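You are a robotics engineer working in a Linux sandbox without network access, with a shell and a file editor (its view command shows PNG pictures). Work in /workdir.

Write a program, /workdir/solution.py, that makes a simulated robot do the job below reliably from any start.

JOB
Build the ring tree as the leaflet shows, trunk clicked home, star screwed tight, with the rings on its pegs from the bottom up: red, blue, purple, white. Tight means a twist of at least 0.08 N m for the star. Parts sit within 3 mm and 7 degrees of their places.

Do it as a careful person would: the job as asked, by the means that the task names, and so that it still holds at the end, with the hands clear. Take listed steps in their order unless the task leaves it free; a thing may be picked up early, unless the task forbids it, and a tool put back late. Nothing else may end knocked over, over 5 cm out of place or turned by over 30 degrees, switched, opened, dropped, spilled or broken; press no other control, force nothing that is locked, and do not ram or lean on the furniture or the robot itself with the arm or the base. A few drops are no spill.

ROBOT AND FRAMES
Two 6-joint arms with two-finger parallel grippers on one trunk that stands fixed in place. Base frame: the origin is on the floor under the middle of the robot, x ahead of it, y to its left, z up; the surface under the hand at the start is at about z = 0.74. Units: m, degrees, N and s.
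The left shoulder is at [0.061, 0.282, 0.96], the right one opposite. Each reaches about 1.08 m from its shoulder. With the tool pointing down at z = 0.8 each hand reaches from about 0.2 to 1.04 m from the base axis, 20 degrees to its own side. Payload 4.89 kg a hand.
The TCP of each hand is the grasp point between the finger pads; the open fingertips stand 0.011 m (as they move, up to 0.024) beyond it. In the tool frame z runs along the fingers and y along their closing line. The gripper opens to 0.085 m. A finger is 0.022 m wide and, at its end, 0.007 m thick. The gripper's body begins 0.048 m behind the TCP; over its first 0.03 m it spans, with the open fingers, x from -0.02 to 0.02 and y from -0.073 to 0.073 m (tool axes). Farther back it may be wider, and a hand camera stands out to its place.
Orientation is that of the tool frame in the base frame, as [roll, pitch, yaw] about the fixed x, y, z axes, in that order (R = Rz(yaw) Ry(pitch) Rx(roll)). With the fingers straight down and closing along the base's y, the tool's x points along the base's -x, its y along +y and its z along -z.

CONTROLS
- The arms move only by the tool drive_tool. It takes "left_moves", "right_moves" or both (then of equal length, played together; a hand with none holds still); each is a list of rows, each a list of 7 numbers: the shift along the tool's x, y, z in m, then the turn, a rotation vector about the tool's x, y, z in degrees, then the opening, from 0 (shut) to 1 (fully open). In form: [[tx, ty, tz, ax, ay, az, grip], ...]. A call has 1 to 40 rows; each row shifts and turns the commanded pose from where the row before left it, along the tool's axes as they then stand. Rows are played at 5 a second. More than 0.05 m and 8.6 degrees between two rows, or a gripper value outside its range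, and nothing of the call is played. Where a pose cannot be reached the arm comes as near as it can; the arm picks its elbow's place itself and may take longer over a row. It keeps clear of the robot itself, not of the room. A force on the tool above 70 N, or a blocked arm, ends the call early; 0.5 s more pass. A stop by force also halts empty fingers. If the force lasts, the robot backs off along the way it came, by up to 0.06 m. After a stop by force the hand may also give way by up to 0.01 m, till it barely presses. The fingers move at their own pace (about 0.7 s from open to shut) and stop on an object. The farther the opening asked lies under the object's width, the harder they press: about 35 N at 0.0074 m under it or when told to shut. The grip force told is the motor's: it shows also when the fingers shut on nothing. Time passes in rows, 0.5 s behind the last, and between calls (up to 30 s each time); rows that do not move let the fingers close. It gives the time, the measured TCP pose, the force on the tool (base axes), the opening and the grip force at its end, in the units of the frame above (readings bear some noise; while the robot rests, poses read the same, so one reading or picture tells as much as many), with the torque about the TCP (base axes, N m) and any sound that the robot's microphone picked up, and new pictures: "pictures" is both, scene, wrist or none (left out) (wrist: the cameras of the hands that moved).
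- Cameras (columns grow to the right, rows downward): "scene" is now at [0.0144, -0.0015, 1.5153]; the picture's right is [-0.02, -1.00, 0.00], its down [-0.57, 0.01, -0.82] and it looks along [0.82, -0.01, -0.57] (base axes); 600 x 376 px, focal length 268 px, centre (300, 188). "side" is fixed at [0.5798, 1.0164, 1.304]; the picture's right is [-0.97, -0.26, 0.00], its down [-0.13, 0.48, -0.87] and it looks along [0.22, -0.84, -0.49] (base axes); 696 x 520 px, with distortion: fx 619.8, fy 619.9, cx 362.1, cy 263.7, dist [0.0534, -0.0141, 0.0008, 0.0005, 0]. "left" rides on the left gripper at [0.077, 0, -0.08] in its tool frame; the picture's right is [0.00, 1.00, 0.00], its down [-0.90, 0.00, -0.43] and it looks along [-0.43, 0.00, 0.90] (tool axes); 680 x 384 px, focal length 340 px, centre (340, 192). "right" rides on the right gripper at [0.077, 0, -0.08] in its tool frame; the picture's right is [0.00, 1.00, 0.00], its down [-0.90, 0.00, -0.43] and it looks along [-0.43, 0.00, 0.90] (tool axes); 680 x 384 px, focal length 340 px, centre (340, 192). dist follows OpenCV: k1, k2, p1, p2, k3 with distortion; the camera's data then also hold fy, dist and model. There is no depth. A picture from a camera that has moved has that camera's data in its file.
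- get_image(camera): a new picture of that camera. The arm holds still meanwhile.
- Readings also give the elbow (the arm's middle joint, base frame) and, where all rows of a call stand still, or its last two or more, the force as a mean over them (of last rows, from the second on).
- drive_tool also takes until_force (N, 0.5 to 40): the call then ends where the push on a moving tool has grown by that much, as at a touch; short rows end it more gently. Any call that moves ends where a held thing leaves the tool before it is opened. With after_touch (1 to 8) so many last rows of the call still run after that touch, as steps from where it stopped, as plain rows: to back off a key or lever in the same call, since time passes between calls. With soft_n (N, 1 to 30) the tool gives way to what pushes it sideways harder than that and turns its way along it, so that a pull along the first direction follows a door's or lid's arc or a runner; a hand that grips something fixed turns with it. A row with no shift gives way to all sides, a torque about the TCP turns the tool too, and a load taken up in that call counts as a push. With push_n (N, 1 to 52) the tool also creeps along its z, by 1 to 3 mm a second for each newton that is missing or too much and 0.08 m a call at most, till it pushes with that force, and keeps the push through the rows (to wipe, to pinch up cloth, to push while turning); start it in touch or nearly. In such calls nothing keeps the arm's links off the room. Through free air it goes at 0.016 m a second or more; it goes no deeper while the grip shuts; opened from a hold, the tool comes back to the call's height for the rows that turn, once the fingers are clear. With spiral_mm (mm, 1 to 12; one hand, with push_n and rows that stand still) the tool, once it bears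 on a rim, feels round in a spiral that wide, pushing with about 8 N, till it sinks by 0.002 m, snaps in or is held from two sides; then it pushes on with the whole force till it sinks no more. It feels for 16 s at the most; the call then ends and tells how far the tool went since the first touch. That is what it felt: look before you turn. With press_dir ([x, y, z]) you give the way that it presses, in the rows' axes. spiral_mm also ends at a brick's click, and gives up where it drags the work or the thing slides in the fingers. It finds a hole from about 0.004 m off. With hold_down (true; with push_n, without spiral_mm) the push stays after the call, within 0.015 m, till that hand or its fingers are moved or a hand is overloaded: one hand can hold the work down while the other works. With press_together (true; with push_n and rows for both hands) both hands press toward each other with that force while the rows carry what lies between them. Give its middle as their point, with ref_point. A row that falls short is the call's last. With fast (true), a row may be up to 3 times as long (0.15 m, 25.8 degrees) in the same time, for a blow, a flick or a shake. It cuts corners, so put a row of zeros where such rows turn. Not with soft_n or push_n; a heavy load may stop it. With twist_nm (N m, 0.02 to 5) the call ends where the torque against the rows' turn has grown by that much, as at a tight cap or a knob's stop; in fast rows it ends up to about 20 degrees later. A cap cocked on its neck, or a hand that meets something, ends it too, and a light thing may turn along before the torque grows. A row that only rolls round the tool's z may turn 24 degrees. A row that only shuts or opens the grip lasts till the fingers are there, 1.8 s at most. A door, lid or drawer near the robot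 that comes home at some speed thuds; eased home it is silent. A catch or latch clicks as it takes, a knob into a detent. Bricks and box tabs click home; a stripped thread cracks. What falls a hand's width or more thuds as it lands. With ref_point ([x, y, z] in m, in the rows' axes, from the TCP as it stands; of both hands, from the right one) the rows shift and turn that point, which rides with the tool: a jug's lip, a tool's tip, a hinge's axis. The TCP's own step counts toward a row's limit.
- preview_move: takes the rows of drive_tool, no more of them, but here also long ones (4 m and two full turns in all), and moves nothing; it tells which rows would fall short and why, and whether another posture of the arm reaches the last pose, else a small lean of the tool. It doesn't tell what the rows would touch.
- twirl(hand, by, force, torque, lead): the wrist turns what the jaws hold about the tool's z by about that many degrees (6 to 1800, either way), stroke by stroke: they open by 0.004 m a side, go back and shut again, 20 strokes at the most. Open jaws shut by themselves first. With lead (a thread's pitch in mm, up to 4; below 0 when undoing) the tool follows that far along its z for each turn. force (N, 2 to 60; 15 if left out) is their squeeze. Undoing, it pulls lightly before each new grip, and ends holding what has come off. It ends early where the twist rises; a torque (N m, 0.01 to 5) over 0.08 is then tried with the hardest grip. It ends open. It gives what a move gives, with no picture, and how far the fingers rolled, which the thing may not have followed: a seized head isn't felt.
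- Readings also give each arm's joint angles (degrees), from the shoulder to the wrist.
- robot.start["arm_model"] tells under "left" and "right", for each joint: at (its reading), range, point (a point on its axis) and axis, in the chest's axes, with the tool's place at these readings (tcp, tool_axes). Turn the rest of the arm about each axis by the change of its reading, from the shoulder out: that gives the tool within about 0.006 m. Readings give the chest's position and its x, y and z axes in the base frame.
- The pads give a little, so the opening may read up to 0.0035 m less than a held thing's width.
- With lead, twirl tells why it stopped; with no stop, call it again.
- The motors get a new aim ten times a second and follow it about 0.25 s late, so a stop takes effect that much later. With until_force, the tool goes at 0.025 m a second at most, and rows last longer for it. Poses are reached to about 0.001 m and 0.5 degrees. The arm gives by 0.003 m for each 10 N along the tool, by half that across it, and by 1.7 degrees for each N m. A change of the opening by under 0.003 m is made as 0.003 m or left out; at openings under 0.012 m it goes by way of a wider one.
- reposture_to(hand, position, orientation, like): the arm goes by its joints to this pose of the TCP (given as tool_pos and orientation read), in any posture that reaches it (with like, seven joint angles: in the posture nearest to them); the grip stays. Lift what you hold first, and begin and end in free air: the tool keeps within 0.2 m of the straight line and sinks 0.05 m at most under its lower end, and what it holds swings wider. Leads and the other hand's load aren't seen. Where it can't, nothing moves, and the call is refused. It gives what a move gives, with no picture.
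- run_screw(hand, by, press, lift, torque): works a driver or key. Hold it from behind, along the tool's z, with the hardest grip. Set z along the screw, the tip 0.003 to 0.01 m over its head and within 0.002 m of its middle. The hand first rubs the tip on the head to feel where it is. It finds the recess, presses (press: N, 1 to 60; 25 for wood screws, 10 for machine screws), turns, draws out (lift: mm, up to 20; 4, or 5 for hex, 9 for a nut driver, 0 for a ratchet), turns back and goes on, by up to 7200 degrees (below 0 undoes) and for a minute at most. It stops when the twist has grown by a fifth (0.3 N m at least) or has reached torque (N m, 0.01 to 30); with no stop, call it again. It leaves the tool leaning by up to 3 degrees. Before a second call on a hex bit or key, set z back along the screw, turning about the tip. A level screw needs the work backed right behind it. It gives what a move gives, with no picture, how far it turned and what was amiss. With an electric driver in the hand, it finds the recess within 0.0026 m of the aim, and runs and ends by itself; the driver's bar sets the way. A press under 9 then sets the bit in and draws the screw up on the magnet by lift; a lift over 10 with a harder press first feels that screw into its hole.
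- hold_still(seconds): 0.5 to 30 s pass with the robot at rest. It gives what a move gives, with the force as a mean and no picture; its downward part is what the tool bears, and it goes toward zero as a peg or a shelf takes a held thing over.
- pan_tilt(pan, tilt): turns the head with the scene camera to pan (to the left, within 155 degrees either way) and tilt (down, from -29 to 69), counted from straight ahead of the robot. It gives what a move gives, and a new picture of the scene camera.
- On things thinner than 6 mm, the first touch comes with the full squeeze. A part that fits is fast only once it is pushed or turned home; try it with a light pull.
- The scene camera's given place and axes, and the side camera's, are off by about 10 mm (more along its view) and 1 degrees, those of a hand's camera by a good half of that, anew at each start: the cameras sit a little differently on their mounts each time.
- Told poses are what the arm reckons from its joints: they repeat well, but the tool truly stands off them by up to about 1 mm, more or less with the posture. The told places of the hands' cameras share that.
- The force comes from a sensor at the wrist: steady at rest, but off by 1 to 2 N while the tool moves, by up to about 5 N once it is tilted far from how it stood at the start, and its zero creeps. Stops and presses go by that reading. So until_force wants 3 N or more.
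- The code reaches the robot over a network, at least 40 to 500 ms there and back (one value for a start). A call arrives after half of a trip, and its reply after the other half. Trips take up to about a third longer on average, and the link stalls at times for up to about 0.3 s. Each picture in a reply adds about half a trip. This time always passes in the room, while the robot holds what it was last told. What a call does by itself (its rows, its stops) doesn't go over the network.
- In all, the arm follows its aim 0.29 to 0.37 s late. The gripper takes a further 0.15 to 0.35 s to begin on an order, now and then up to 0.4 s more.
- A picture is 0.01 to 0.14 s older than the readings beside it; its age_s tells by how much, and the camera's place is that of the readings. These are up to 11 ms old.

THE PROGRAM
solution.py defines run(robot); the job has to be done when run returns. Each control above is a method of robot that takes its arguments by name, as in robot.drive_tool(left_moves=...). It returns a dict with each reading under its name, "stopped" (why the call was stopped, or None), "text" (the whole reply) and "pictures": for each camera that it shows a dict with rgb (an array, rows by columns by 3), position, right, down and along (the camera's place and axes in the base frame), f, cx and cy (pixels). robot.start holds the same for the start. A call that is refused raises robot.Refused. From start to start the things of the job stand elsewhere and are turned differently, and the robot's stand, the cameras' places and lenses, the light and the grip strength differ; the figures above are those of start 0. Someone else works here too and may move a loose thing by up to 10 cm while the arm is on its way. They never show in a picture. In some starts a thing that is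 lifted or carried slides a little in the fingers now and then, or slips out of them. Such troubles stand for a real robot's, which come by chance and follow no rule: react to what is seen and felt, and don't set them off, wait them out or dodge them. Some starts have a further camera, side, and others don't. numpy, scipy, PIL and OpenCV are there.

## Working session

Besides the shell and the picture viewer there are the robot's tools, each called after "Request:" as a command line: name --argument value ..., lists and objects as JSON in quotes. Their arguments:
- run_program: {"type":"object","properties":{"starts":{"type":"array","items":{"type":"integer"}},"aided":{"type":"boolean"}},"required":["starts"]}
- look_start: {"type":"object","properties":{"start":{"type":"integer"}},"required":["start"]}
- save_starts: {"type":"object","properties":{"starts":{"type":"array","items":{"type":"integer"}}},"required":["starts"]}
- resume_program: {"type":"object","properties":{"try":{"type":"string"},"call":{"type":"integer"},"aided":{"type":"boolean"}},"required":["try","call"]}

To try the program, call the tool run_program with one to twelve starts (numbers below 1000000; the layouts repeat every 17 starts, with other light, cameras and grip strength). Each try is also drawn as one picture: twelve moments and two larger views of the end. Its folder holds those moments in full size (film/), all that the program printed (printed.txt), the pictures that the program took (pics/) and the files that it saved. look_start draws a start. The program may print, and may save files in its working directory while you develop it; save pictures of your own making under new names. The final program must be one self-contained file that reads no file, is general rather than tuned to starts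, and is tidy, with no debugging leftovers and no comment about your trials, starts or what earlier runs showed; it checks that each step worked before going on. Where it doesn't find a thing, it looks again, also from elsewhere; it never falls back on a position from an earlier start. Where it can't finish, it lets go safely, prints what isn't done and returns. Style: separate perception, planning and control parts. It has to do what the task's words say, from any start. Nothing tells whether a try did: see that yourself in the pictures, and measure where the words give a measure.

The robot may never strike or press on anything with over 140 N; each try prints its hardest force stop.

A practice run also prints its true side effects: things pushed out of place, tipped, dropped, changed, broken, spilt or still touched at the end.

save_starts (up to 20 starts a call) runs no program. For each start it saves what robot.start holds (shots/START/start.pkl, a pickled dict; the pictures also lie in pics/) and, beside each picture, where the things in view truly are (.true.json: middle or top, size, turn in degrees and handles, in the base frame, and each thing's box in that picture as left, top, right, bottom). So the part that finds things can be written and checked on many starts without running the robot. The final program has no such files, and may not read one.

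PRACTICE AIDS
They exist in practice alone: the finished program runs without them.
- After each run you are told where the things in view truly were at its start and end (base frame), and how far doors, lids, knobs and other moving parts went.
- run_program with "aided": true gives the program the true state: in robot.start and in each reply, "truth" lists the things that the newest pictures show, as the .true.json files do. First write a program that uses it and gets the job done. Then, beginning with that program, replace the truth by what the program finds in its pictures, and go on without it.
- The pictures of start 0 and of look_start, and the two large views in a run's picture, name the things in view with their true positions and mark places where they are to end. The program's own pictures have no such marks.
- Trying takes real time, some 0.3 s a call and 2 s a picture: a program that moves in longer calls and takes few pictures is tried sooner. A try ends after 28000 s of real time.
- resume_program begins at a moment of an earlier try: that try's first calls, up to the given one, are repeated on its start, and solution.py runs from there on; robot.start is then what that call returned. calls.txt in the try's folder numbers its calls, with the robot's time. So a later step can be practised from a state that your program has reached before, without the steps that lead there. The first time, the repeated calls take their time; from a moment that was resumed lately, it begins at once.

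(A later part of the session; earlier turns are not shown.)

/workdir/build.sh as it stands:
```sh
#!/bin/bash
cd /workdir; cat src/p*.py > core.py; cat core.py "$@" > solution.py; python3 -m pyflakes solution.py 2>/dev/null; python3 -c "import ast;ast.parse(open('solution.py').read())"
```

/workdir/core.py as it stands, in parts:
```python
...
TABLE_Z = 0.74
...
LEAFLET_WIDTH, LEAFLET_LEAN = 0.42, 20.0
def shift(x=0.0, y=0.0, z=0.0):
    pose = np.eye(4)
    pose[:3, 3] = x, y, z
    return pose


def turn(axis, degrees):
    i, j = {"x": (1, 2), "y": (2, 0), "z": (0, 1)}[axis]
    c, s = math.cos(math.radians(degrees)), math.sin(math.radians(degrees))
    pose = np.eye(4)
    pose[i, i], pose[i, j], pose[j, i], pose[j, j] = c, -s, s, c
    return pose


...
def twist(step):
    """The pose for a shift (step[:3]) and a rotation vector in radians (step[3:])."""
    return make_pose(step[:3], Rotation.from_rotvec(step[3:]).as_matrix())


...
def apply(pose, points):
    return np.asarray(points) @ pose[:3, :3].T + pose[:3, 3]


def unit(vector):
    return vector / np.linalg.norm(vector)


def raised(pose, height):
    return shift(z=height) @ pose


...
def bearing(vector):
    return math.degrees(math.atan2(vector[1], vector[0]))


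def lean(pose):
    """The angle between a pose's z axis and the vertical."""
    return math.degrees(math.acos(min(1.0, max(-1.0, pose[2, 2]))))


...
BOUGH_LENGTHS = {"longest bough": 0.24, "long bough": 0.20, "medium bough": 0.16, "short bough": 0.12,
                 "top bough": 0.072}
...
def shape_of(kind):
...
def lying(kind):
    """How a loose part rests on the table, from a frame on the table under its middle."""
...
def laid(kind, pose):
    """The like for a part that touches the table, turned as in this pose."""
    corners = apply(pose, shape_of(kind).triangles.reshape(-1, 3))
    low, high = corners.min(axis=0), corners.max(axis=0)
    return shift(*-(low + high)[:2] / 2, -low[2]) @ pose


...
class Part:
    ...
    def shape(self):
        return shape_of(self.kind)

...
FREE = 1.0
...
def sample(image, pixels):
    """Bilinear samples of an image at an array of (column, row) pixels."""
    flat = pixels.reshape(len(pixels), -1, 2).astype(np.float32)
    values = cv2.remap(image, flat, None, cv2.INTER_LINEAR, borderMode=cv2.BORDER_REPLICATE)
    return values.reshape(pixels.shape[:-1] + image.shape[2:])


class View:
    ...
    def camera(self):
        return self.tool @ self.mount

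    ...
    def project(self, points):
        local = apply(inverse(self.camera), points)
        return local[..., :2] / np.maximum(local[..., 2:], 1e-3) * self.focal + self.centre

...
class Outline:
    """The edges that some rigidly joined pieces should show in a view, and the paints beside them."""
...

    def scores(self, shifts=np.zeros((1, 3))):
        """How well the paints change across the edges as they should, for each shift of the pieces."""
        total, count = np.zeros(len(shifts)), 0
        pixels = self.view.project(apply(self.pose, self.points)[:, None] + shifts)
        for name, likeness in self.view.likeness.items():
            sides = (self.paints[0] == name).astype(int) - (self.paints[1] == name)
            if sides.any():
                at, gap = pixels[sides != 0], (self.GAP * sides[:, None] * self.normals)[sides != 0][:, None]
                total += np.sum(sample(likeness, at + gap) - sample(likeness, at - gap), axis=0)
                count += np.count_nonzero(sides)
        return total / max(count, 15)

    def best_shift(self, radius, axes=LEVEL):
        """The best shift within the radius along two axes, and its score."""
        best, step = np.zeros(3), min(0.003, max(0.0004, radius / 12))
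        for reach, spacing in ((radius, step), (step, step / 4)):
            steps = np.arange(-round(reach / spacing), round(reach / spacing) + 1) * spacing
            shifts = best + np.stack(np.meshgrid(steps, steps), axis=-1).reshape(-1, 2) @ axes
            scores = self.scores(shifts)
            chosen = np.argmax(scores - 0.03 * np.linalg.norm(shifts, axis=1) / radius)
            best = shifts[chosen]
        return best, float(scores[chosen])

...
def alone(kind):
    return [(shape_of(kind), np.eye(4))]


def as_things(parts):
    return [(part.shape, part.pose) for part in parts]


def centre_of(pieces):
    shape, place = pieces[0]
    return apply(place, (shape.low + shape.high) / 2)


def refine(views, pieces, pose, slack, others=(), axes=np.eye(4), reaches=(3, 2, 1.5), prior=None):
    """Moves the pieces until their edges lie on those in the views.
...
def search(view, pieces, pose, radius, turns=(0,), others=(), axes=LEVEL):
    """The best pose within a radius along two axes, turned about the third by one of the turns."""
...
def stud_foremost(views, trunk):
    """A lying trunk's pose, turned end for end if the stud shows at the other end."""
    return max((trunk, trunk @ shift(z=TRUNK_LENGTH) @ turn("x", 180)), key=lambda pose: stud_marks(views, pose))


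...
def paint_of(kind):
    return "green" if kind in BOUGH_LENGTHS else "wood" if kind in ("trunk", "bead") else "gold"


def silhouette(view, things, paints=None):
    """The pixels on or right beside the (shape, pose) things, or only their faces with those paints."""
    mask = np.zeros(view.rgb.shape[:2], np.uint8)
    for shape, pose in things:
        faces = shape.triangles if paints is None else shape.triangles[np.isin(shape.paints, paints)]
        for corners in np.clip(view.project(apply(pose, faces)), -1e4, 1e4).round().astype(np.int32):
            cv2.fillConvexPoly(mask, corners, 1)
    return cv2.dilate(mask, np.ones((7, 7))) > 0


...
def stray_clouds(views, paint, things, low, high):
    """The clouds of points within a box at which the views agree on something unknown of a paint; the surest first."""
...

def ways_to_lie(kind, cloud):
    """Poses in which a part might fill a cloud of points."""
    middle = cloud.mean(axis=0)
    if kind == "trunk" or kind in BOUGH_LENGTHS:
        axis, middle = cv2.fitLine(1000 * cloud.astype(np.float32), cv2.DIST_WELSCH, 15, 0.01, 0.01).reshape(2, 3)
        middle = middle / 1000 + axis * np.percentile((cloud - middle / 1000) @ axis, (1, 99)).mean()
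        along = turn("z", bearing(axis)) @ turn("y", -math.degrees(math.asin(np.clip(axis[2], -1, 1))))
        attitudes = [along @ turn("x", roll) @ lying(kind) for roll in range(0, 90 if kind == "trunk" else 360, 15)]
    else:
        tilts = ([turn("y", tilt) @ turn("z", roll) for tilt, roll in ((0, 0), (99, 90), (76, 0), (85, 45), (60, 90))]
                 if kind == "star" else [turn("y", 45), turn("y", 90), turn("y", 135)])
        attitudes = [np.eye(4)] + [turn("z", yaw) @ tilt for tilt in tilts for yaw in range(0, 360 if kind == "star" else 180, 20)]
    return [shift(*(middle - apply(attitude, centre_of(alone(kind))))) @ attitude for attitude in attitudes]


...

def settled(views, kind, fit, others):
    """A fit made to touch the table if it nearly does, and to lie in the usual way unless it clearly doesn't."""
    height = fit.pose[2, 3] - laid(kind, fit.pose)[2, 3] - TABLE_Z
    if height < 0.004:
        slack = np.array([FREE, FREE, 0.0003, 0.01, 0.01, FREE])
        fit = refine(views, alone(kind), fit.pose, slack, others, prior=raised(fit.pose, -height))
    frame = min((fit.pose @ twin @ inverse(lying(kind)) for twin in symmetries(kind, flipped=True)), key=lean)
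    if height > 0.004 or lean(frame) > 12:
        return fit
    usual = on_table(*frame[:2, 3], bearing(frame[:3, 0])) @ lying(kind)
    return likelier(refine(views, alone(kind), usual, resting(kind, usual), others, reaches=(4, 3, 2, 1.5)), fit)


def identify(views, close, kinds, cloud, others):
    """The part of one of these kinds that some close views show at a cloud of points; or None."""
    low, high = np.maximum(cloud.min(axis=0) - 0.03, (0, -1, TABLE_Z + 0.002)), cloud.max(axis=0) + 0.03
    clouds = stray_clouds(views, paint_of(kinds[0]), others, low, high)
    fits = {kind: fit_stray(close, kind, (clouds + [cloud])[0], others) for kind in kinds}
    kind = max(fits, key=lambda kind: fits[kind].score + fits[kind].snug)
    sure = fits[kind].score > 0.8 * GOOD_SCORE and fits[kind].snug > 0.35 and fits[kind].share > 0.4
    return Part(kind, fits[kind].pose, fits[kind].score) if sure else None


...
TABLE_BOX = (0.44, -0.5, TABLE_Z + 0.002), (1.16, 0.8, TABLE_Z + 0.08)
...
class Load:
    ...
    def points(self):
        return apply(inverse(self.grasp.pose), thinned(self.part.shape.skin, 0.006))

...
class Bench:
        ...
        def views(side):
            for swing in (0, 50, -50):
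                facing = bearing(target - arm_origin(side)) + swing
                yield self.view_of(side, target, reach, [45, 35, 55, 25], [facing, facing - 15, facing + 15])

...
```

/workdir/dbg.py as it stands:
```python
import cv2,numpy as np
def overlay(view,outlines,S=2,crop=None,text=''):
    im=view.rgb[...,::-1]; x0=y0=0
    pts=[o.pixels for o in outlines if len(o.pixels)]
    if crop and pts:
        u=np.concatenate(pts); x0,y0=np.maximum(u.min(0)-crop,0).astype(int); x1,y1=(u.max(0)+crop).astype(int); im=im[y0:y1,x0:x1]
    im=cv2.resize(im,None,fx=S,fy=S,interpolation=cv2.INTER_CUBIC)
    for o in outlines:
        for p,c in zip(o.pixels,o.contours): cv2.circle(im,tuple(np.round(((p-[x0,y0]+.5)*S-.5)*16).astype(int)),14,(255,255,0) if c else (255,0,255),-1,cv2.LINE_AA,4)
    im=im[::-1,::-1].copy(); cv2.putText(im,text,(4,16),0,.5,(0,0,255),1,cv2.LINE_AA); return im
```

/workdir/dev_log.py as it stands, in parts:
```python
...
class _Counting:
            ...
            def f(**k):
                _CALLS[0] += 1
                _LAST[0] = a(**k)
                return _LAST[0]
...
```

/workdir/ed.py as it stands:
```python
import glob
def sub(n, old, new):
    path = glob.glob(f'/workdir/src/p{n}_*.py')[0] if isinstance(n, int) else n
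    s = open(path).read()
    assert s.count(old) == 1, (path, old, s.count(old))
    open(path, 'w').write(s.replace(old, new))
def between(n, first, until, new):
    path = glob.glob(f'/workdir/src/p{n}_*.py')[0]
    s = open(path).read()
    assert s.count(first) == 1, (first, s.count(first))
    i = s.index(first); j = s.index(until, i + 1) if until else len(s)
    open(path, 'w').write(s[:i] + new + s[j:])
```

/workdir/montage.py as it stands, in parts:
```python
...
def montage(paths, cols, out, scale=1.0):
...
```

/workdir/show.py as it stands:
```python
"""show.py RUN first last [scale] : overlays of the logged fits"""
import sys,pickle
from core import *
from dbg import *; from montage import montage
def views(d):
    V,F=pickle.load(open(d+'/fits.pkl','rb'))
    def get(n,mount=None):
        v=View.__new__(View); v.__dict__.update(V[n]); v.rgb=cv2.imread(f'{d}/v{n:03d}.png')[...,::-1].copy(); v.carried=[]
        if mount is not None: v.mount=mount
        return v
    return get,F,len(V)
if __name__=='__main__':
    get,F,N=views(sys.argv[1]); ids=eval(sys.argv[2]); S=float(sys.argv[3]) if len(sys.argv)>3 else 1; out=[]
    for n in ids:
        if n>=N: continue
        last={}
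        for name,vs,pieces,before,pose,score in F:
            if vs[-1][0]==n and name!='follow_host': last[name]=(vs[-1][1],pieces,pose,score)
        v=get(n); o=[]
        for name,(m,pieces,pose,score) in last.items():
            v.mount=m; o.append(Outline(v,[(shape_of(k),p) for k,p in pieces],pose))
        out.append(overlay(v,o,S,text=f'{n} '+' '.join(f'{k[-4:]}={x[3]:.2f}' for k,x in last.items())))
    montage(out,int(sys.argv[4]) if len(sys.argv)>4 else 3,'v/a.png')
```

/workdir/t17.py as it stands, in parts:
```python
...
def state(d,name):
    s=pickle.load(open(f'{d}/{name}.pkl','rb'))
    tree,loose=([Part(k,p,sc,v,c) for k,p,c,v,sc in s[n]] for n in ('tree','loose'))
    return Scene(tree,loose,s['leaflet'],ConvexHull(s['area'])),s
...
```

View /workdir/v/a.png

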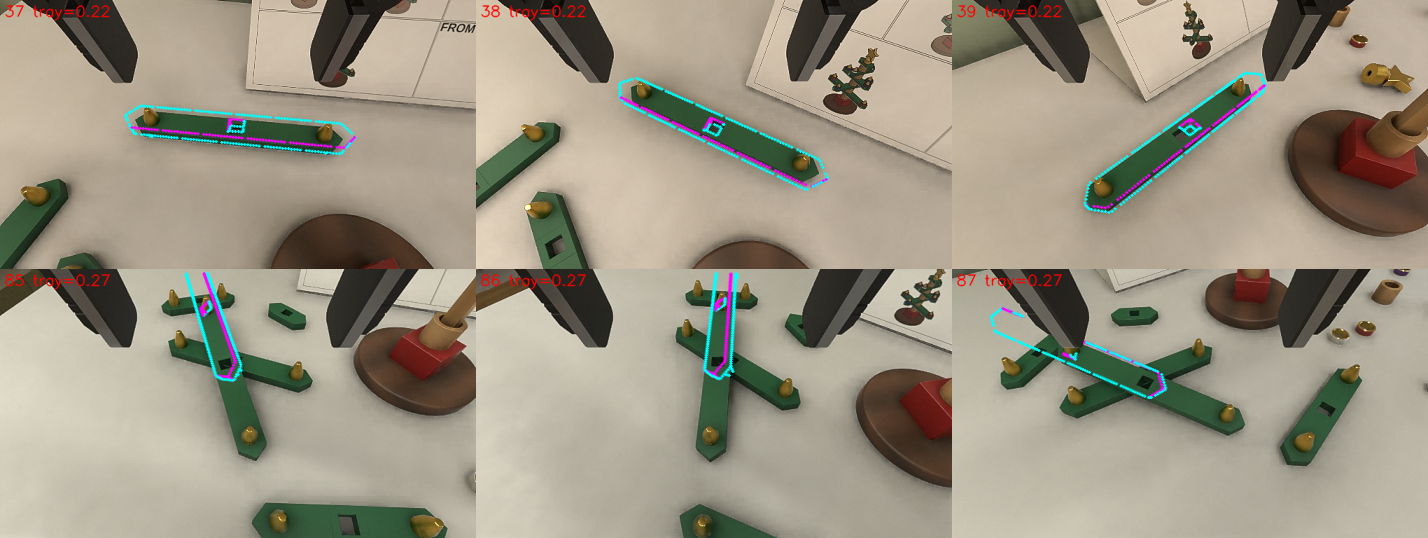

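```bash
cd /workdir && cat > e.py <<'E'
from ed import *
between(2, '    def scores(self, shifts', '    def best_shift', '''    def scores(self, shifts=np.zeros((1, 3)), gap=GAP):
        """How well the paints change across the edges as they should, for each shift of the edges' points."""
        total, count = np.zeros(shifts.shape[-2]), 0
        pixels = self.view.project(apply(self.pose, self.points)[:, None] + shifts)
        for name, likeness in self.view.likeness.items():
            sides = (self.paints[0] == name).astype(int) - (self.paints[1] == name)
            if sides.any():
                at, step = pixels[sides != 0], (gap * sides[:, None] * self.normals)[sides != 0][:, None]
                total += np.sum(sample(likeness, at + step) - sample(likeness, at - step), axis=0)
                count += np.count_nonzero(sides)
        return total / max(count, 15)

''')
between(2, 'def ways_to_lie(', 'def settled(', '''def axis_through(cloud):
    """The middle, direction and length of the longest straight bar that most of a cloud of points lies in."""
    ends = cloud[np.random.default_rng(0).integers(len(cloud), size=(200, 2))] + [(0, 0, 0), (1e-4, 0, 0)]
    bar = max((cloud[np.linalg.norm(np.cross(cloud - a, unit(b - a)), axis=1) < 0.016] for a, b in ends), key=len)
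    middle = bar.mean(axis=0)
    axis = np.linalg.eigh((bar - middle).T @ (bar - middle))[1][:, -1]
    first, last = np.percentile((bar - middle) @ axis, (0.5, 99.5))
    return middle + axis * (first + last) / 2, axis, last - first


def ways_to_lie(kind, cloud):
    """Poses in which a part might fill a cloud of points."""
    if is_long(kind):
        middle, axis, length = axis_through(cloud)
        spare = abs(np.ptp(shape_of(kind).skin, axis=0).max() - length) / 2
        middles = [middle + along * axis for along in np.linspace(-spare, spare, 1 + 2 * round(spare / 0.03))]
        middles = middles if len(middles) > 1 else [middle]
        along = turn("z", bearing(axis)) @ turn("y", -math.degrees(math.asin(axis[2])))
        rolls = (0, 45) if kind == "trunk" else (0, 35, -35, 90, -90, 120, -120, 180)
        attitudes = [along @ turn("x", roll) @ lying(kind) for roll in rolls]
    elif kind == "star":
        tilts = [turn("y", tilt) @ turn("z", roll) for tilt, roll in ((0, 0), (99, 90), (76, 0), (70, 55))]
        middles, attitudes = [cloud.mean(axis=0)], [turn("z", yaw) @ tilt for tilt in tilts for yaw in range(0, 360, 30)]
    else:
        tilted = [turn("z", yaw) @ turn("y", tilt) for tilt in (45, 90, 135) for yaw in range(0, 180, 30)]
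        middles, attitudes = [cloud.mean(axis=0)], [np.eye(4), *tilted]
    return [shift(*(middle - apply(attitude, centre_of(alone(kind))))) @ attitude
            for middle in middles for attitude in attitudes]


def jiggled(views, kind, pose, others, reaches):
    """Tries ever smaller moves of a part in all directions, and follows those that all views like: (score, pose)."""
    pieces, scatter = alone(kind), np.random.default_rng(0)
    half = (shape_of(kind).high - shape_of(kind).low) / 2
    levers = np.maximum([max(half[1:]), max(half[::2]), max(half[:2])], 0.03)
    for reach in reaches:
        middle = apply(pose, centre_of(pieces))
        moves = scatter.normal(size=(500, 6)) * reach * scatter.random((500, 1)) ** 0.3
        moves[:, 3:] = (moves[:, 3:] / levers) @ pose[:3, :3].T
        scores = np.zeros(len(moves))
        for view in views:
            outline = Outline(view, pieces, pose, others, most=110)
            shifts = moves[:, :3] + np.cross(moves[:, 3:], (apply(pose, outline.points) - middle)[:, None])
            gap = np.clip(min(reach, 0.35 * half[1]) * view.focal / np.linalg.norm(middle - view.camera[:3, 3]), 2, 8)
            scores += outline.scores(shifts, gap) / len(views)
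        best = np.argsort(-scores)[:8]
        pose = shift(*middle) @ twist(moves[best].mean(axis=0)) @ shift(*-middle) @ pose
        pose = raised(pose, max(0.0, TABLE_Z + laid(kind, pose)[2, 3] - pose[2, 3]))
    return scores[best].mean(), pose


def fit_stray(views, kind, cloud, others):
    """The best fit of a part, lying in any way, to the views of a cloud of points."""
    poses = ways_to_lie(kind, cloud)
    for reaches, kept in (((0.009, 0.006), 8), ((0.007, 0.005, 0.003, 0.002, 0.001), 3)):
        results = sorted((jiggled(views, kind, pose, others, reaches) for pose in poses), key=lambda result: -result[0])
        poses = [pose for _, pose in results[:kept]]
    fits = [refine(views, alone(kind), pose, np.full(6, FREE), others, reaches=(5, 4, 3, 2, 1.5)) for pose in poses]
    best = settled(views, kind, max(fits, key=lambda fit: fit.score + fit.snug), others)
    return replace(best, pose=stud_foremost(views, best.pose)) if kind == "trunk" else best


''')
sub(2, 'def silhouette(', '''def is_long(kind):
    return kind == "trunk" or kind in BOUGH_LENGTHS


def silhouette(''')
between(2, '    low, high = np.maximum(cloud.min(axis=0) - 0.03', '    kind = max(fits', '''    fits = {}
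    for kind in kinds:
        margin = np.array([0.14, 0.14, 0.05]) if is_long(kind) else 0.015
        low, high = np.maximum(cloud.min(axis=0) - margin, (0, -1, TABLE_Z + 0.002)), cloud.max(axis=0) + margin
        clouds = stray_clouds(views, paint_of(kind), others, low, high)[:3 if is_long(kind) else 1] or [cloud]
        fits[kind] = fit_stray(close, kind, np.concatenate(clouds), others)
''')
E
python3 e.py && ./build.sh; cat > t19.py <<'E'
"""replay hunts: t19.py RUN [max] ; ONLY=view ids"""
from t17 import *
import re,glob,os,core
def events(run):
    d='runs/'+run; first=0; seen=-1; out=[]
    for l in open(d+'/log.txt'):
        if ' look ' in l: seen=int(re.search(r' v(\d+) ',l)[1]); call=int(re.search(r'call (\d+)',l)[1])
        if 'SURVEY call' in l: first=seen+1
        if 'HUNT' in l:
            m=re.search(r"HUNT (\[.*?\]) at \[(.*?)\] v (\[.*?\]) (\S+)",l)
            out.append((eval(m[1]),np.array(m[2].split(),float),eval(m[3]),first,call,m[4]!='None'))
    return out
if __name__=='__main__':
  for run in sys.argv[1:]:
    d='runs/'+run; get,F,N=views(d); states=sorted(int(f.split('/s')[-1][:-4]) for f in glob.glob(d+'/s[0-9]*.pkl')); done=[]
    for kinds,spot,close,first,call,ok in events(run):
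        if os.environ.get('ONLY') and close[0] not in eval(os.environ['ONLY']): continue
        if sum(np.linalg.norm(spot-p)<.03 for p in done)>=2: continue
        done.append(spot); later=[s for s in states if s>=call]
        sc,_=state(d,'s%03d'%(later[0] if later else states[-1]))
        gone=[p for p in sc.loose if p.kind in kinds and np.linalg.norm(p.middle-spot)<(.15 if is_long(p.kind) else .025)]
        things=as_things([p for p in sc.tree+sc.loose if p not in gone]+[Part('leaflet',sc.leaflet@turn('y',LEAFLET_LEAN))])
        V=[get(n) for n in range(first,close[-1]+1)]; t=time.time()
        C=stray_clouds(V[:-len(close)],paint_of(kinds[0]),things,*TABLE_BOX)
        C=[c for c in C if np.linalg.norm(c.mean(0)-spot)<.05] or [spot[None]]
        fits=[]; f0=core.fit_stray
        core.fit_stray=lambda *a: fits.append(f0(*a)) or fits[-1]
        r=identify(V,V[-len(close):],kinds,C[0],things); core.fit_stray=f0
        T=[t for v in V for t in v.truth or [] if r and r.kind.split()[-1] in t['name']]
        tt=min(T,key=lambda t:np.linalg.norm(r.middle-t['centre']),default=None)
        print(run[-2:],close[0],kinds[0][:7],'was',int(ok),'gone',len(gone),' '.join('%.2f/%.2f'%(f.score,f.snug) for f in fits),r and 'lean %.0f'%lean(r.pose),tt and (((r.middle-tt['centre'])*1000).round().astype(int).tolist(),tt['tilt']),'t%.0f'%(time.time()-t),flush=True)
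E
(timeout 560 python3 t19.py 021_start35 021_start37 > v/t19a.txt 2>&1 &); timeout 560 python3 t19.py 021_start39 | head -40; cat v/t19a.txt | head -40
```

```text
39 35 longest was 1 gone 2 0.97/0.82 0.72/0.62 lean 115 ([1, 1, 0], 119) t8
39 38 short b was 0 gone 1 0.78/0.64 lean 0 ([0, 0, -1], 0) t6
39 41 short b was 1 gone 1 0.76/0.62 lean 0 ([0, 1, 0], 0) t5
39 56 longest was 0 gone 1 0.76/0.70 lean 0 ([1, 1, -1], 0) t6
39 59 longest was 0 gone 1 0.80/0.72 lean 0 ([1, 2, -1], 0) t6
39 65 longest was 0 gone 1 0.78/0.70 lean 0 ([1, 2, 0], 0) t9
39 102 bead was 1 gone 1 0.72/0.62 lean 90 ([0, 1, 0], 90) t4
39 120 long bo was 0 gone 1 0.83/0.56 lean 7 ([0, 0, 0], 7) t7
39 123 long bo was 0 gone 1 0.83/0.57 lean 8 ([0, 0, 0], 7) t7
39 129 long bo was 1 gone 1 0.87/0.65 lean 8 ([0, 1, 0], 7) t3
39 165 bead was 1 gone 1 0.91/0.71 lean 90 ([1, 1, 1], 90) t7
39 187 medium  was 0 gone 2 0.75/0.65 0.59/0.50 lean 90 ([1, 1, 0], 90) t6
39 190 medium  was 1 gone 2 0.25/0.20 0.73/0.59 lean 0 ([1, 1, 0], 0) t11
39 196 short b was 0 gone 0 0.28/0.22 None None t9
39 211 medium  was 0 gone 1 0.73/0.67 lean 0 ([1, 1, 0], 0) t8
39 214 medium  was 0 gone 1 0.74/0.67 lean 0 ([1, 1, 0], 0) t6
39 220 medium  was 0 gone 0 0.12/0.07 None None t9
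39 223 medium  was 0 gone 0 0.13/0.07 None None t11
39 246 ring was 1 gone 1 0.58/0.53 lean 0 None t6
39 271 bead was 1 gone 1 0.81/0.64 lean 0 ([1, 1, 0], 180) t5
39 289 short b was 1 gone 1 0.82/0.66 lean 0 ([1, 0, 0], 0) t6
39 311 ring was 1 gone 1 0.72/0.40 lean 0 ([0, 0, 0], 180) t5
39 329 ring was 0 gone 0 0.19/0.33 None None t6
39 332 ring was 0 gone 0 0.17/0.15 None None t6
39 346 ring was 0 gone 0 0.10/0.17 None None t6
39 359 ring was 0 gone 0 0.10/0.10 None None t3
39 362 ring was 0 gone 0 0.12/0.11 None None t4
39 376 ring was 0 gone 0 0.08/0.18 None None t5
39 379 ring was 0 gone 0 0.08/0.24 None None t7
39 393 ring was 0 gone 0 0.21/0.28 None None t4
39 396 ring was 0 gone 0 0.20/0.35 None None t6
39 426 ring was 0 gone 0 0.11/0.17 None None t6
39 429 ring was 0 gone 0 0.20/0.14 None None t3
39 445 ring was 0 gone 0 0.08/0.31 None None t7
39 475 ring was 0 gone 0 0.10/0.09 None None t4
39 525 ring was 0 gone 0 0.06/0.09 None None t7
39 527 ring was 0 gone 0 0.10/0.25 None None t6
39 540 ring was 0 gone 0 0.08/0.32 None None t5
39 543 ring was 0 gone 1 0.56/0.34 None None t8
39 593 ring was 0 gone 0 0.04/0.24 None None t4
35 37 longest was 0 gone 1 0.84/0.79 lean 0 ([1, -1, -1], 0) t6
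35 40 longest was 0 gone 1 0.87/0.81 lean 0 ([1, -1, -1], 0) t4
35 46 longest was 1 gone 1 0.86/0.79 lean 0 ([1, -1, -1], 0) t5
35 71 ring was 0 gone 1 0.78/0.62 lean 0 ([0, -1, 0], 0) t4
35 74 ring was 0 gone 0 0.22/0.20 None None t4
35 100 bead was 1 gone 1 0.71/0.55 lean 90 ([0, -1, 0], 90) t4
35 113 bead was 1 gone 1 0.82/0.61 lean 0 ([0, -1, -1], 0) t4
35 131 long bo was 1 gone 1 0.88/0.81 lean 0 ([0, -1, -1], 0) t4
35 186 medium  was 1 gone 1 0.86/0.79 lean 0 ([1, -1, -1], 0) t4
35 212 bead was 0 gone 0 0.09/0.11 None None t4
35 215 ring was 1 gone 1 0.37/0.21 None None t6
35 283 bead was 0 gone 0 0.16/0.08 None None t9
35 331 bead was 0 gone 0 0.12/0.10 None None t10
35 385 bead was 0 gone 0 0.18/0.12 None None t13
35 394 bead was 0 gone 0 0.35/0.12 None None t8
35 431 ring was 0 gone 0 0.09/0.44 None None t4
35 446 ring was 0 gone 0 0.30/0.49 None None t9
35 472 bead was 0 gone 0 0.31/0.15 None None t11
35 506 ring was 0 gone 0 0.14/0.33 None None t6
35 569 bead was 0 gone 0 0.17/0.06 None None t6
35 598 bead was 0 gone 0 0.25/0.19 None None t9
35 681 ring was 0 gone 0 0.22/0.34 None None t5
37 22 trunk was 1 gone 1 0.73/0.69 0.34/0.19 lean 90 None t6
37 25 bead was 1 gone 1 0.79/0.59 lean 0 ([-2, 1, 0], 0) t4
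37 28 ring was 1 gone 1 0.71/0.58 lean 0 ([-119, 29, 0], 0) t5
37 53 trunk was 1 gone 1 0.78/0.76 lean 90 None t4
37 56 ring was 1 gone 1 0.42/0.40 lean 140 ([-121, 29, 6], 0) t5
37 82 longest was 0 gone 0 0.87/0.69 lean 6 ([-1, 0, -1], 7) t6
37 85 longest was 0 gone 0 0.91/0.71 lean 7 ([-1, 1, 0], 7) t5
37 99 longest was 0 gone 0 0.86/0.69 lean 6 ([-1, 1, -1], 7) t6
37 102 longest was 0 gone 0 0.90/0.71 lean 7 ([-1, 1, 0], 7) t10
37 108 longest was 0 gone 0 0.05/0.03 None None t9
37 128 longest was 0 gone 0 0.12/0.07 None None t9
37 148 longest was 0 gone 0 0.12/0.08 None None t8
37 185 longest was 0 gone 0 0.07/0.05 None None t17
37 188 longest was 0 gone 0 0.08/0.04 None None t14Traceback (most recent call last):
  File "/workdir/t19.py", line 31, in <module>
    print(run[-2:],close[0],kinds[0][:7],'was',int(ok),'gone',len(gone),' '.join('%.2f/%.2f'%(f.score,f.snug) for f in fits),r and 'lean %.0f'%lean(r.pose),tt and (((r.middle-tt['centre'])*1000).round().astype(int).tolist(),tt['tilt']),'t%.0f'%(time.time()-t),flush=True)
    ~~~~~^^^^^^^^^^^^^^^^^^^^^^^^^^^^^^^^^^^^^^^^^^^^^^^^^^^^^^^^^^^^^^^^^^^^^^^^^^^^^^^^^^^^^^^^^^^^^^^^^^^^^^^^^^^^^^^^^^^^^^^^^^^^^^^^^^^^^^^^^^^^^^^^^^^^^^^^^^^^^^^^^^^^^^^^^^^^^^^^^^^^^^^^^^^^^^^^^^^^^^^^^^^^^^^^^^^^^^^^^^^^^^^^^^^^^^^^^^^^^^^^^^^^^^^^^^^^^^^^^^^^^^
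BrokenPipeError: [Errno 32] Broken pipe
Exception ignored on flushing sys.stdout:
BrokenPipeError: [Errno 32] Broken pipe
```

```bash
cd /workdir && cat > crop.py <<'E'
"""crop.py RUN:ids:x,y,z ...  crops round a point"""
from show import *
out=[]
for a in sys.argv[1:]:
    run,ids,p=a.split(':'); get,F,N=views('runs/'+run)
    for n in eval(ids):
        v=get(n); c=v.project(np.array(eval(p))); im=cv2.getRectSubPix(v.rgb[...,::-1].copy(),(90,70),tuple(map(float,c)))
        out.append(cv2.resize(im,None,fx=3.5,fy=3.5,interpolation=cv2.INTER_CUBIC)[::-1,::-1].copy())
montage(out,3,'v/a.png')
E
python3 crop.py "021_start35:[215,216,217]:.684,.226,.751" "021_start37:[56,57,58]:.578,.17,.745" "021_start39:[543,544,545]:.984,.29,.745"
```

```text
(no output)
```

View /workdir/v/a.png

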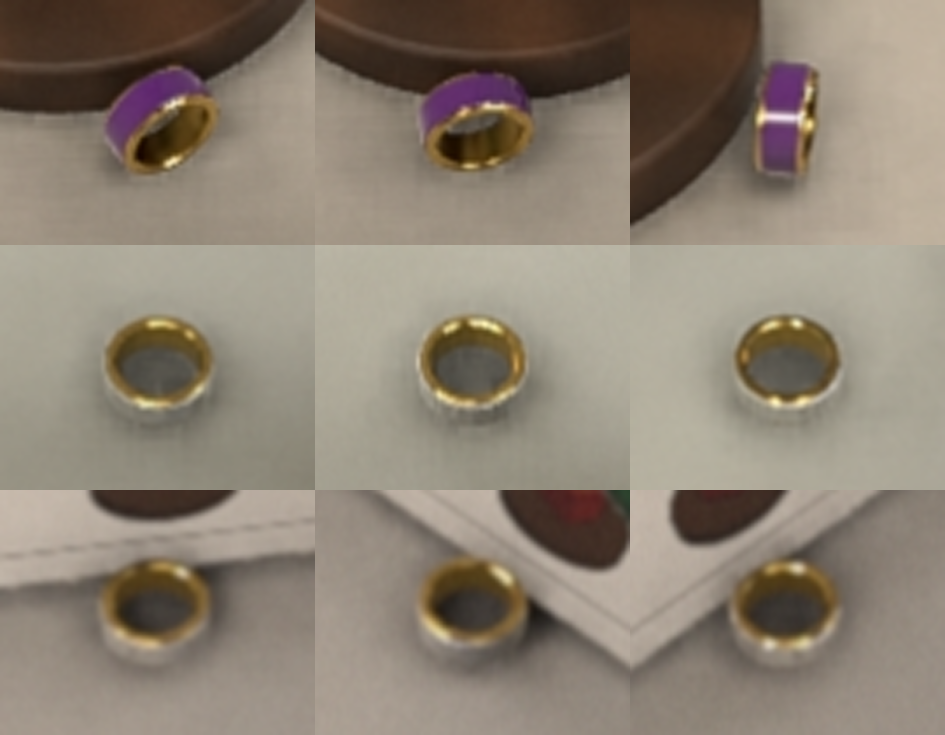

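```bash
cd /workdir && ls && wc -l src/*.py && cat src/p1_geometry.py
```

```text
build.sh
cal_left.pkl
cal_left2.pkl
core.py
crop.py
ctx.sh
dbg.py
dev_drop.py
dev_e1.py
dev_e2.py
dev_e3.py
dev_log.py
dev_state.py
dev_stud.py
dev_survey.py
e.py
ed.py
geo0.pkl
hunts.py
lg.sh
lib0.py
log.txt
m1.py
m2.py
m3.py
m4.py
meas.py
montage.py
mounts0.pkl
picks.py
pics
runs
shots
show.py
solution.py
src
start0
t1.py
t10.py
t11.py
t12.py
t13.py
t14.py
t15.py
t16.py
t17.py
t18.py
t19.py
t2.py
t3.py
t4.py
t5.py
t6.py
t7.py
t8.py
t9.py
v
   320 src/p1_geometry.py
   751 src/p2_perception.py
   245 src/p3_planning.py
   441 src/p4_grasps.py
   129 src/p5_control.py
   498 src/p6_bench.py
    99 src/p7_job.py
  2483 total
"""Builds the ring tree with two arms.

Parts of this file:
  1. Geometry and the shapes of the kit and of the hand.
  2. Perception: fits those shapes to the pictures of the hands' cameras.
  3. Planning: reach, clearance, grasps and paths.
  4. Control: the arms' moves.
  5. Skills: looking, picking, placing, pressing and screwing.
  6. The job, step by step as on the leaflet.

Lengths are in metres, angles in degrees, poses are 4 x 4 matrices in the base frame.
"""
import heapq
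import itertools
import math
from collections import Counter
from contextlib import suppress
from dataclasses import dataclass, field, replace
from functools import cache, cached_property

import cv2
import numpy as np
from scipy import ndimage
from scipy.optimize import least_squares, linear_sum_assignment
from scipy.spatial import ConvexHull, cKDTree
from scipy.spatial.transform import Rotation

# ======================================================================================
# 1. Geometry and shapes
# ======================================================================================

UP = np.array([0.0, 0.0, 1.0])
TABLE_Z = 0.74
ROOM_Y = (-0.56, 0.85)
LEAFLET_WIDTH, LEAFLET_LEAN = 0.42, 20.0


def shift(x=0.0, y=0.0, z=0.0):
    pose = np.eye(4)
    pose[:3, 3] = x, y, z
    return pose


def turn(axis, degrees):
    i, j = {"x": (1, 2), "y": (2, 0), "z": (0, 1)}[axis]
    c, s = math.cos(math.radians(degrees)), math.sin(math.radians(degrees))
    pose = np.eye(4)
    pose[i, i], pose[i, j], pose[j, i], pose[j, j] = c, -s, s, c
    return pose


def make_pose(position, rotation):
    pose = shift(*position)
    pose[:3, :3] = rotation
    return pose


def twist(step):
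    """The pose for a shift (step[:3]) and a rotation vector in radians (step[3:])."""
    return make_pose(step[:3], Rotation.from_rotvec(step[3:]).as_matrix())


def inverse(pose):
    return np.linalg.inv(pose)


def apply(pose, points):
    return np.asarray(points) @ pose[:3, :3].T + pose[:3, 3]


def unit(vector):
    return vector / np.linalg.norm(vector)


def raised(pose, height):
    return shift(z=height) @ pose


def distance(a, b):
    return float(np.linalg.norm(a[:3, 3] - b[:3, 3]))


def angle_between(a, b):
    cosine = (np.sum(a[:3, :3] * b[:3, :3]) - 1) / 2
    return math.degrees(math.acos(min(1.0, max(-1.0, cosine))))


def bearing(vector):
    return math.degrees(math.atan2(vector[1], vector[0]))


def lean(pose):
    """The angle between a pose's z axis and the vertical."""
    return math.degrees(math.acos(min(1.0, max(-1.0, pose[2, 2]))))


def aim(azimuth, tilt, roll=0.0):
    """A tool that points down, tilted toward the azimuth; with roll 0 its camera is on the low side."""
    return turn("z", azimuth) @ turn("y", 180 - tilt) @ turn("z", roll)


def thinned(points, spacing):
    """One of the points for each cell of a grid."""
    cells = np.round(points / spacing).astype(np.int64) @ (1 << 40, 1 << 20, 1)
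    return points[np.unique(cells, return_index=True)[1]]


class Shape:
    """A surface made of lofts: triangles for what it hides, edge samples for its outline."""

    def __init__(self, *lofts):
        triangles, paints, edges, skin = [], [], [], []
        for rings, band_paints in lofts:
            rings = np.array(rings)
            following = np.roll(rings, -1, axis=1)
            normals = np.cross(following[1:] - rings[:-1], rings[1:] - following[:-1])
            normals /= np.linalg.norm(normals, axis=2, keepdims=True)
            closed = np.allclose(rings[0], rings[-1])
            for i, j in np.ndindex(normals.shape[:2]):
                a, b, c, d = rings[i, j], following[i, j], following[i + 1, j], rings[i + 1, j]
                for triangle in ((a, b, c), (a, c, d)):
                    if np.linalg.norm(np.cross(triangle[1] - a, triangle[2] - a)) > 1e-10:
                        triangles.append(triangle)
                        paints.append(band_paints[i])
                for near, far in zip(self._across(a, d, b, c), self._across(b, c, a, d)):
                    skin += list(self._across(near, far, near, far))
                edges += [(p, d - a, normals[i, j - 1], normals[i, j], False) for p in self._along(a, d)]
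                if i > 0 or closed:
                    seam = band_paints[i - 1] != band_paints[i]
                    edges += [(p, b - a, normals[i - 1, j], normals[i, j], seam) for p in self._along(a, b)]
        self.triangles, self.paints = np.array(triangles), np.array(paints)
        self.points, tangents, self.normal_a, self.normal_b, seams = map(np.array, zip(*edges))
        self.tangents = tangents / np.linalg.norm(tangents, axis=1, keepdims=True)
        self.creases = seams | (np.sum(self.normal_a * self.normal_b, axis=1) < 0.5)
        skin = np.array(skin)
        self.skin = thinned(skin, 0.004)
        self.low, self.high = skin.min(axis=0), skin.max(axis=0)

    @staticmethod
    def _along(a, b):
        length = np.linalg.norm(b - a)
        count = max(1, round(length / 0.003)) if length > 0.0012 else 0
        return [a + (b - a) * (k + 0.5) / count for k in range(count)]

    @staticmethod
    def _across(a, b, c, d):
        """Points from a to b, as many as the longer of the edges ab and cd needs."""
        return np.linspace(a, b, 1 + math.ceil(max(np.linalg.norm(b - a), np.linalg.norm(d - c)) / 0.005))


def circle(sides):
    angles = np.arange(sides) * 2 * math.pi / sides
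    return np.c_[np.cos(angles), np.sin(angles)]


SQUARE = np.array([(1.0, -1.0), (1.0, 1.0), (-1.0, 1.0), (-1.0, -1.0)])


def loft(section, profile, paint, pose=np.eye(4)):
    """Scales a section to each (size, height) of the profile; paint is one name, or one for each band."""
    rings = [apply(pose, np.c_[section * size, np.full(len(section), height)]) for size, height in profile]
    return rings, [paint] * (len(profile) - 1) if isinstance(paint, str) else paint


def cuboid(low, high, paint):
    middle, half = (np.array(high) + low) / 2, (np.array(high) - low) / 2
    profile = [(0, -half[2]), (1, -half[2]), (1, half[2]), (0, half[2])]
    return loft(SQUARE * half[:2], profile, paint, shift(*middle))


# The kit. Each part's origin is the middle of its underside, with z along the trunk.
SOCKET_FLOOR, SOCKET_TOP = 0.018, 0.050
TRUNK_LENGTH, STUD_LENGTH = 0.222, 0.012
THREAD_LENGTH, THREAD_PITCH = 0.007, 0.001
BEAD_HEIGHT, PLATE_HEIGHT, PEG_TOP = 0.026, 0.012, 0.034
PEG_INSET = 0.022
BOUGH_LENGTHS = {"longest bough": 0.24, "long bough": 0.20, "medium bough": 0.16, "short bough": 0.12,
                 "top bough": 0.072}
RING_COLOURS = ("red", "blue", "purple", "white")
STAR_MIDDLE = 0.0384


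def peg_offsets(kind):
    reach = BOUGH_LENGTHS[kind] / 2 - PEG_INSET
    return () if kind == "top bough" else (reach, -reach)


def bough_shape(kind):
    end, half, hole, top = BOUGH_LENGTHS[kind] / 2, 0.015, 0.0077, PLATE_HEIGHT - 0.0005
    rim = np.array([(end - 0.012, -half), (end, 0), (end - 0.012, half)])
    bore = np.array([(hole, -hole), (hole, 0), (hole, hole)])
    rings = [np.c_[np.vstack([side, -side]), np.full(6, height)]
             for side, height in ((bore, 0), (rim, 0), (rim, top), (bore, top), (bore, 0))]
    peg = [(0, top), (0.0082, top), (0.0081, 0.019), (0.003, PEG_TOP - 0.0005), (0, PEG_TOP - 0.0005)]
    return Shape((rings, ["green"] * 4), *[loft(circle(20), peg, "gold", shift(x)) for x in peg_offsets(kind)])


def star_shape():
    section = (circle(10) * np.tile([0.0265, 0.0122], 5)[:, None]) @ turn("z", 90)[:2, :2].T
    plate = [(0, -0.0044), (1, -0.0044), (1, 0.0044), (0, 0.0044)]
    hub = [(0, 0), (0.0135, 0), (0.0135, 0.0141), (0.004, 0.028), (0, 0.028)]
    return Shape(loft(circle(28), hub, "gold"), loft(section, plate, "gold", shift(z=STAR_MIDDLE) @ turn("x", 90)))


@cache
def shape_of(kind):
    if kind == "base":
        disc = [(0, 0), (0.0697, 0), (0.0697, 0.0157), (0.0677, 0.0177), (0, 0.0177)]
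        block = [(0, 0.0177), (0.024, 0.0177), (0.024, 0.0493), (0.009, 0.0493), (0.0075, 0.048),
                 (0.0075, SOCKET_FLOOR), (0, SOCKET_FLOOR)]
        return Shape(loft(circle(64), disc, "brown"), loft(SQUARE, block, ["red"] * 4 + ["plain"] * 2))
    if kind == "leaflet":
        return Shape(cuboid((0, -LEAFLET_WIDTH / 2 - 0.02, 0), (0.003, LEAFLET_WIDTH / 2 + 0.02, 0.3), "plain"))
    if kind == "trunk":
        top = TRUNK_LENGTH
        wood = [(0, 0), (0.0055, 0), (0.007, 0.0015), (0.007, top - 0.0015), (0.0055, top), (0, top)]
        stud = [(0, top), (0.0027, top), (0.0027, top + STUD_LENGTH), (0, top + STUD_LENGTH)]
        return Shape(loft(SQUARE, wood, "wood"), loft(circle(12), stud, "plain"))
    if kind == "bead":
        profile = [(0.0104, 0), (0.016, 0), (0.016, 0.0257), (0.0104, BEAD_HEIGHT), (0.0104, 0)]
        return Shape(loft(circle(32), profile, "wood"))
    if kind == "ring":
        profile = [(0.0096, 0), (0.0117, 0), (0.0117, 0.0085), (0.0111, 0.01), (0.0096, 0.0097), (0.0096, 0)]
        return Shape(loft(circle(32), profile, ["gold", "band", "gold", "gold", "gold"]))
    return star_shape() if kind == "star" else bough_shape(kind)


@cache
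def symmetries(kind, flipped=False):
    """The turns about its own z that leave a part looking the same; with flipped, also those end over end."""
    count = {"base": 4, "trunk": 4, "bead": 24, "ring": 24}.get(kind, 2)
    turns = [turn("z", 360 * k / count) for k in range(count)]
    flip = shift(z=shape_of(kind).high[2]) @ turn("x", 180)
    return turns + [flip @ turned for turned in turns if flipped and kind in ("bead", "ring", "top bough")]


def lying(kind):
    """How a loose part rests on the table, from a frame on the table under its middle."""
    if kind == "trunk":
        return shift(-TRUNK_LENGTH / 2, 0, 0.007) @ turn("y", 90)
    if kind == "star":
        return shift(-0.03, 0, 0.0149) @ turn("y", 98.7) @ turn("z", 90)
    return np.eye(4)


def laid(kind, pose):
    """The like for a part that touches the table, turned as in this pose."""
    corners = apply(pose, shape_of(kind).triangles.reshape(-1, 3))
    low, high = corners.min(axis=0), corners.max(axis=0)
    return shift(*-(low + high)[:2] / 2, -low[2]) @ pose


def toppled(kind, pose):
    """Whether a part that should lie on its underside is far from doing so."""
    return kind not in ("trunk", "star") and min(lean(pose @ twin) for twin in symmetries(kind, flipped=True)) > 35


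def on_table(x, y, yaw=0.0):
    return shift(x, y, TABLE_Z) @ turn("z", yaw)


@dataclass(eq=False)
class Part:
    kind: str
    pose: np.ndarray
    score: float = 0.0
    colour_votes: np.ndarray = field(default_factory=lambda: np.zeros(len(RING_COLOURS)))
    colour: str = ""

    @property
    def name(self):
        return f"{self.colour} {self.kind}".strip()

    @property
    def shape(self):
        return shape_of(self.kind)

    @property
    def middle(self):
        return apply(self.pose, (self.shape.low + self.shape.high) / 2)

    @property
    def skin(self):
        return apply(self.pose, self.shape.skin)


# The hand, in the tool frame.
FULL_OPENING = 0.0852
PAD_HALF_WIDTH, PAD_THICKNESS, PAD_LENGTH = 0.011, 0.007, 0.0375
NOMINAL_MOUNT = shift(0.0767, 0, -0.08) @ turn("y", -25.5) @ turn("z", 90)


def fingertip(opening):
    """How far the fingertips stand beyond the TCP; they swing on links 0.0571 long."""
    return 0.0245 - 0.0571 + math.sqrt(0.0571 ** 2 - (opening / 2 - 0.006) ** 2)


def finger_boxes(opening):
    """The pads first, then the finger backs and links, each as (low corner, high corner)."""
    inner, tip = opening / 2, fingertip(opening)
    one_side = [((-PAD_HALF_WIDTH, inner, tip - PAD_LENGTH), (PAD_HALF_WIDTH, inner + PAD_THICKNESS, tip)),
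                ((-0.008, inner + PAD_THICKNESS, tip - PAD_LENGTH), (0.008, inner + 0.014, tip - 0.006)),
                ((-0.018, inner, tip - 0.055), (0.018, inner + 0.033, tip - PAD_LENGTH)),
                ((-0.018, min(inner, 0.02), -0.095), (0.018, 0.064 + opening / 8, tip - 0.055))]
    boxes = []
    for low, high in one_side:
        boxes += [(low, high), ((low[0], -high[1], low[2]), (high[0], -low[1], high[2]))]
    return boxes


BODY_BOXES = [((-0.02, -0.042, -0.10), (0.02, 0.042, -0.048)),
              ((-0.056, -0.018, -0.122), (-0.028, 0.018, -0.083)),
              ((0.036, -0.006, -0.126), (0.07, 0.006, -0.098)),
              ((0.065, -0.014, -0.115), (0.094, 0.014, -0.080)),
              ((0.09, -0.014, -0.11), (0.101, 0.014, -0.092))]


@cache
def hand_shape(opening):
    return Shape(*[cuboid(low, high, "hand") for low, high in finger_boxes(opening) + BODY_BOXES[:1]])
```

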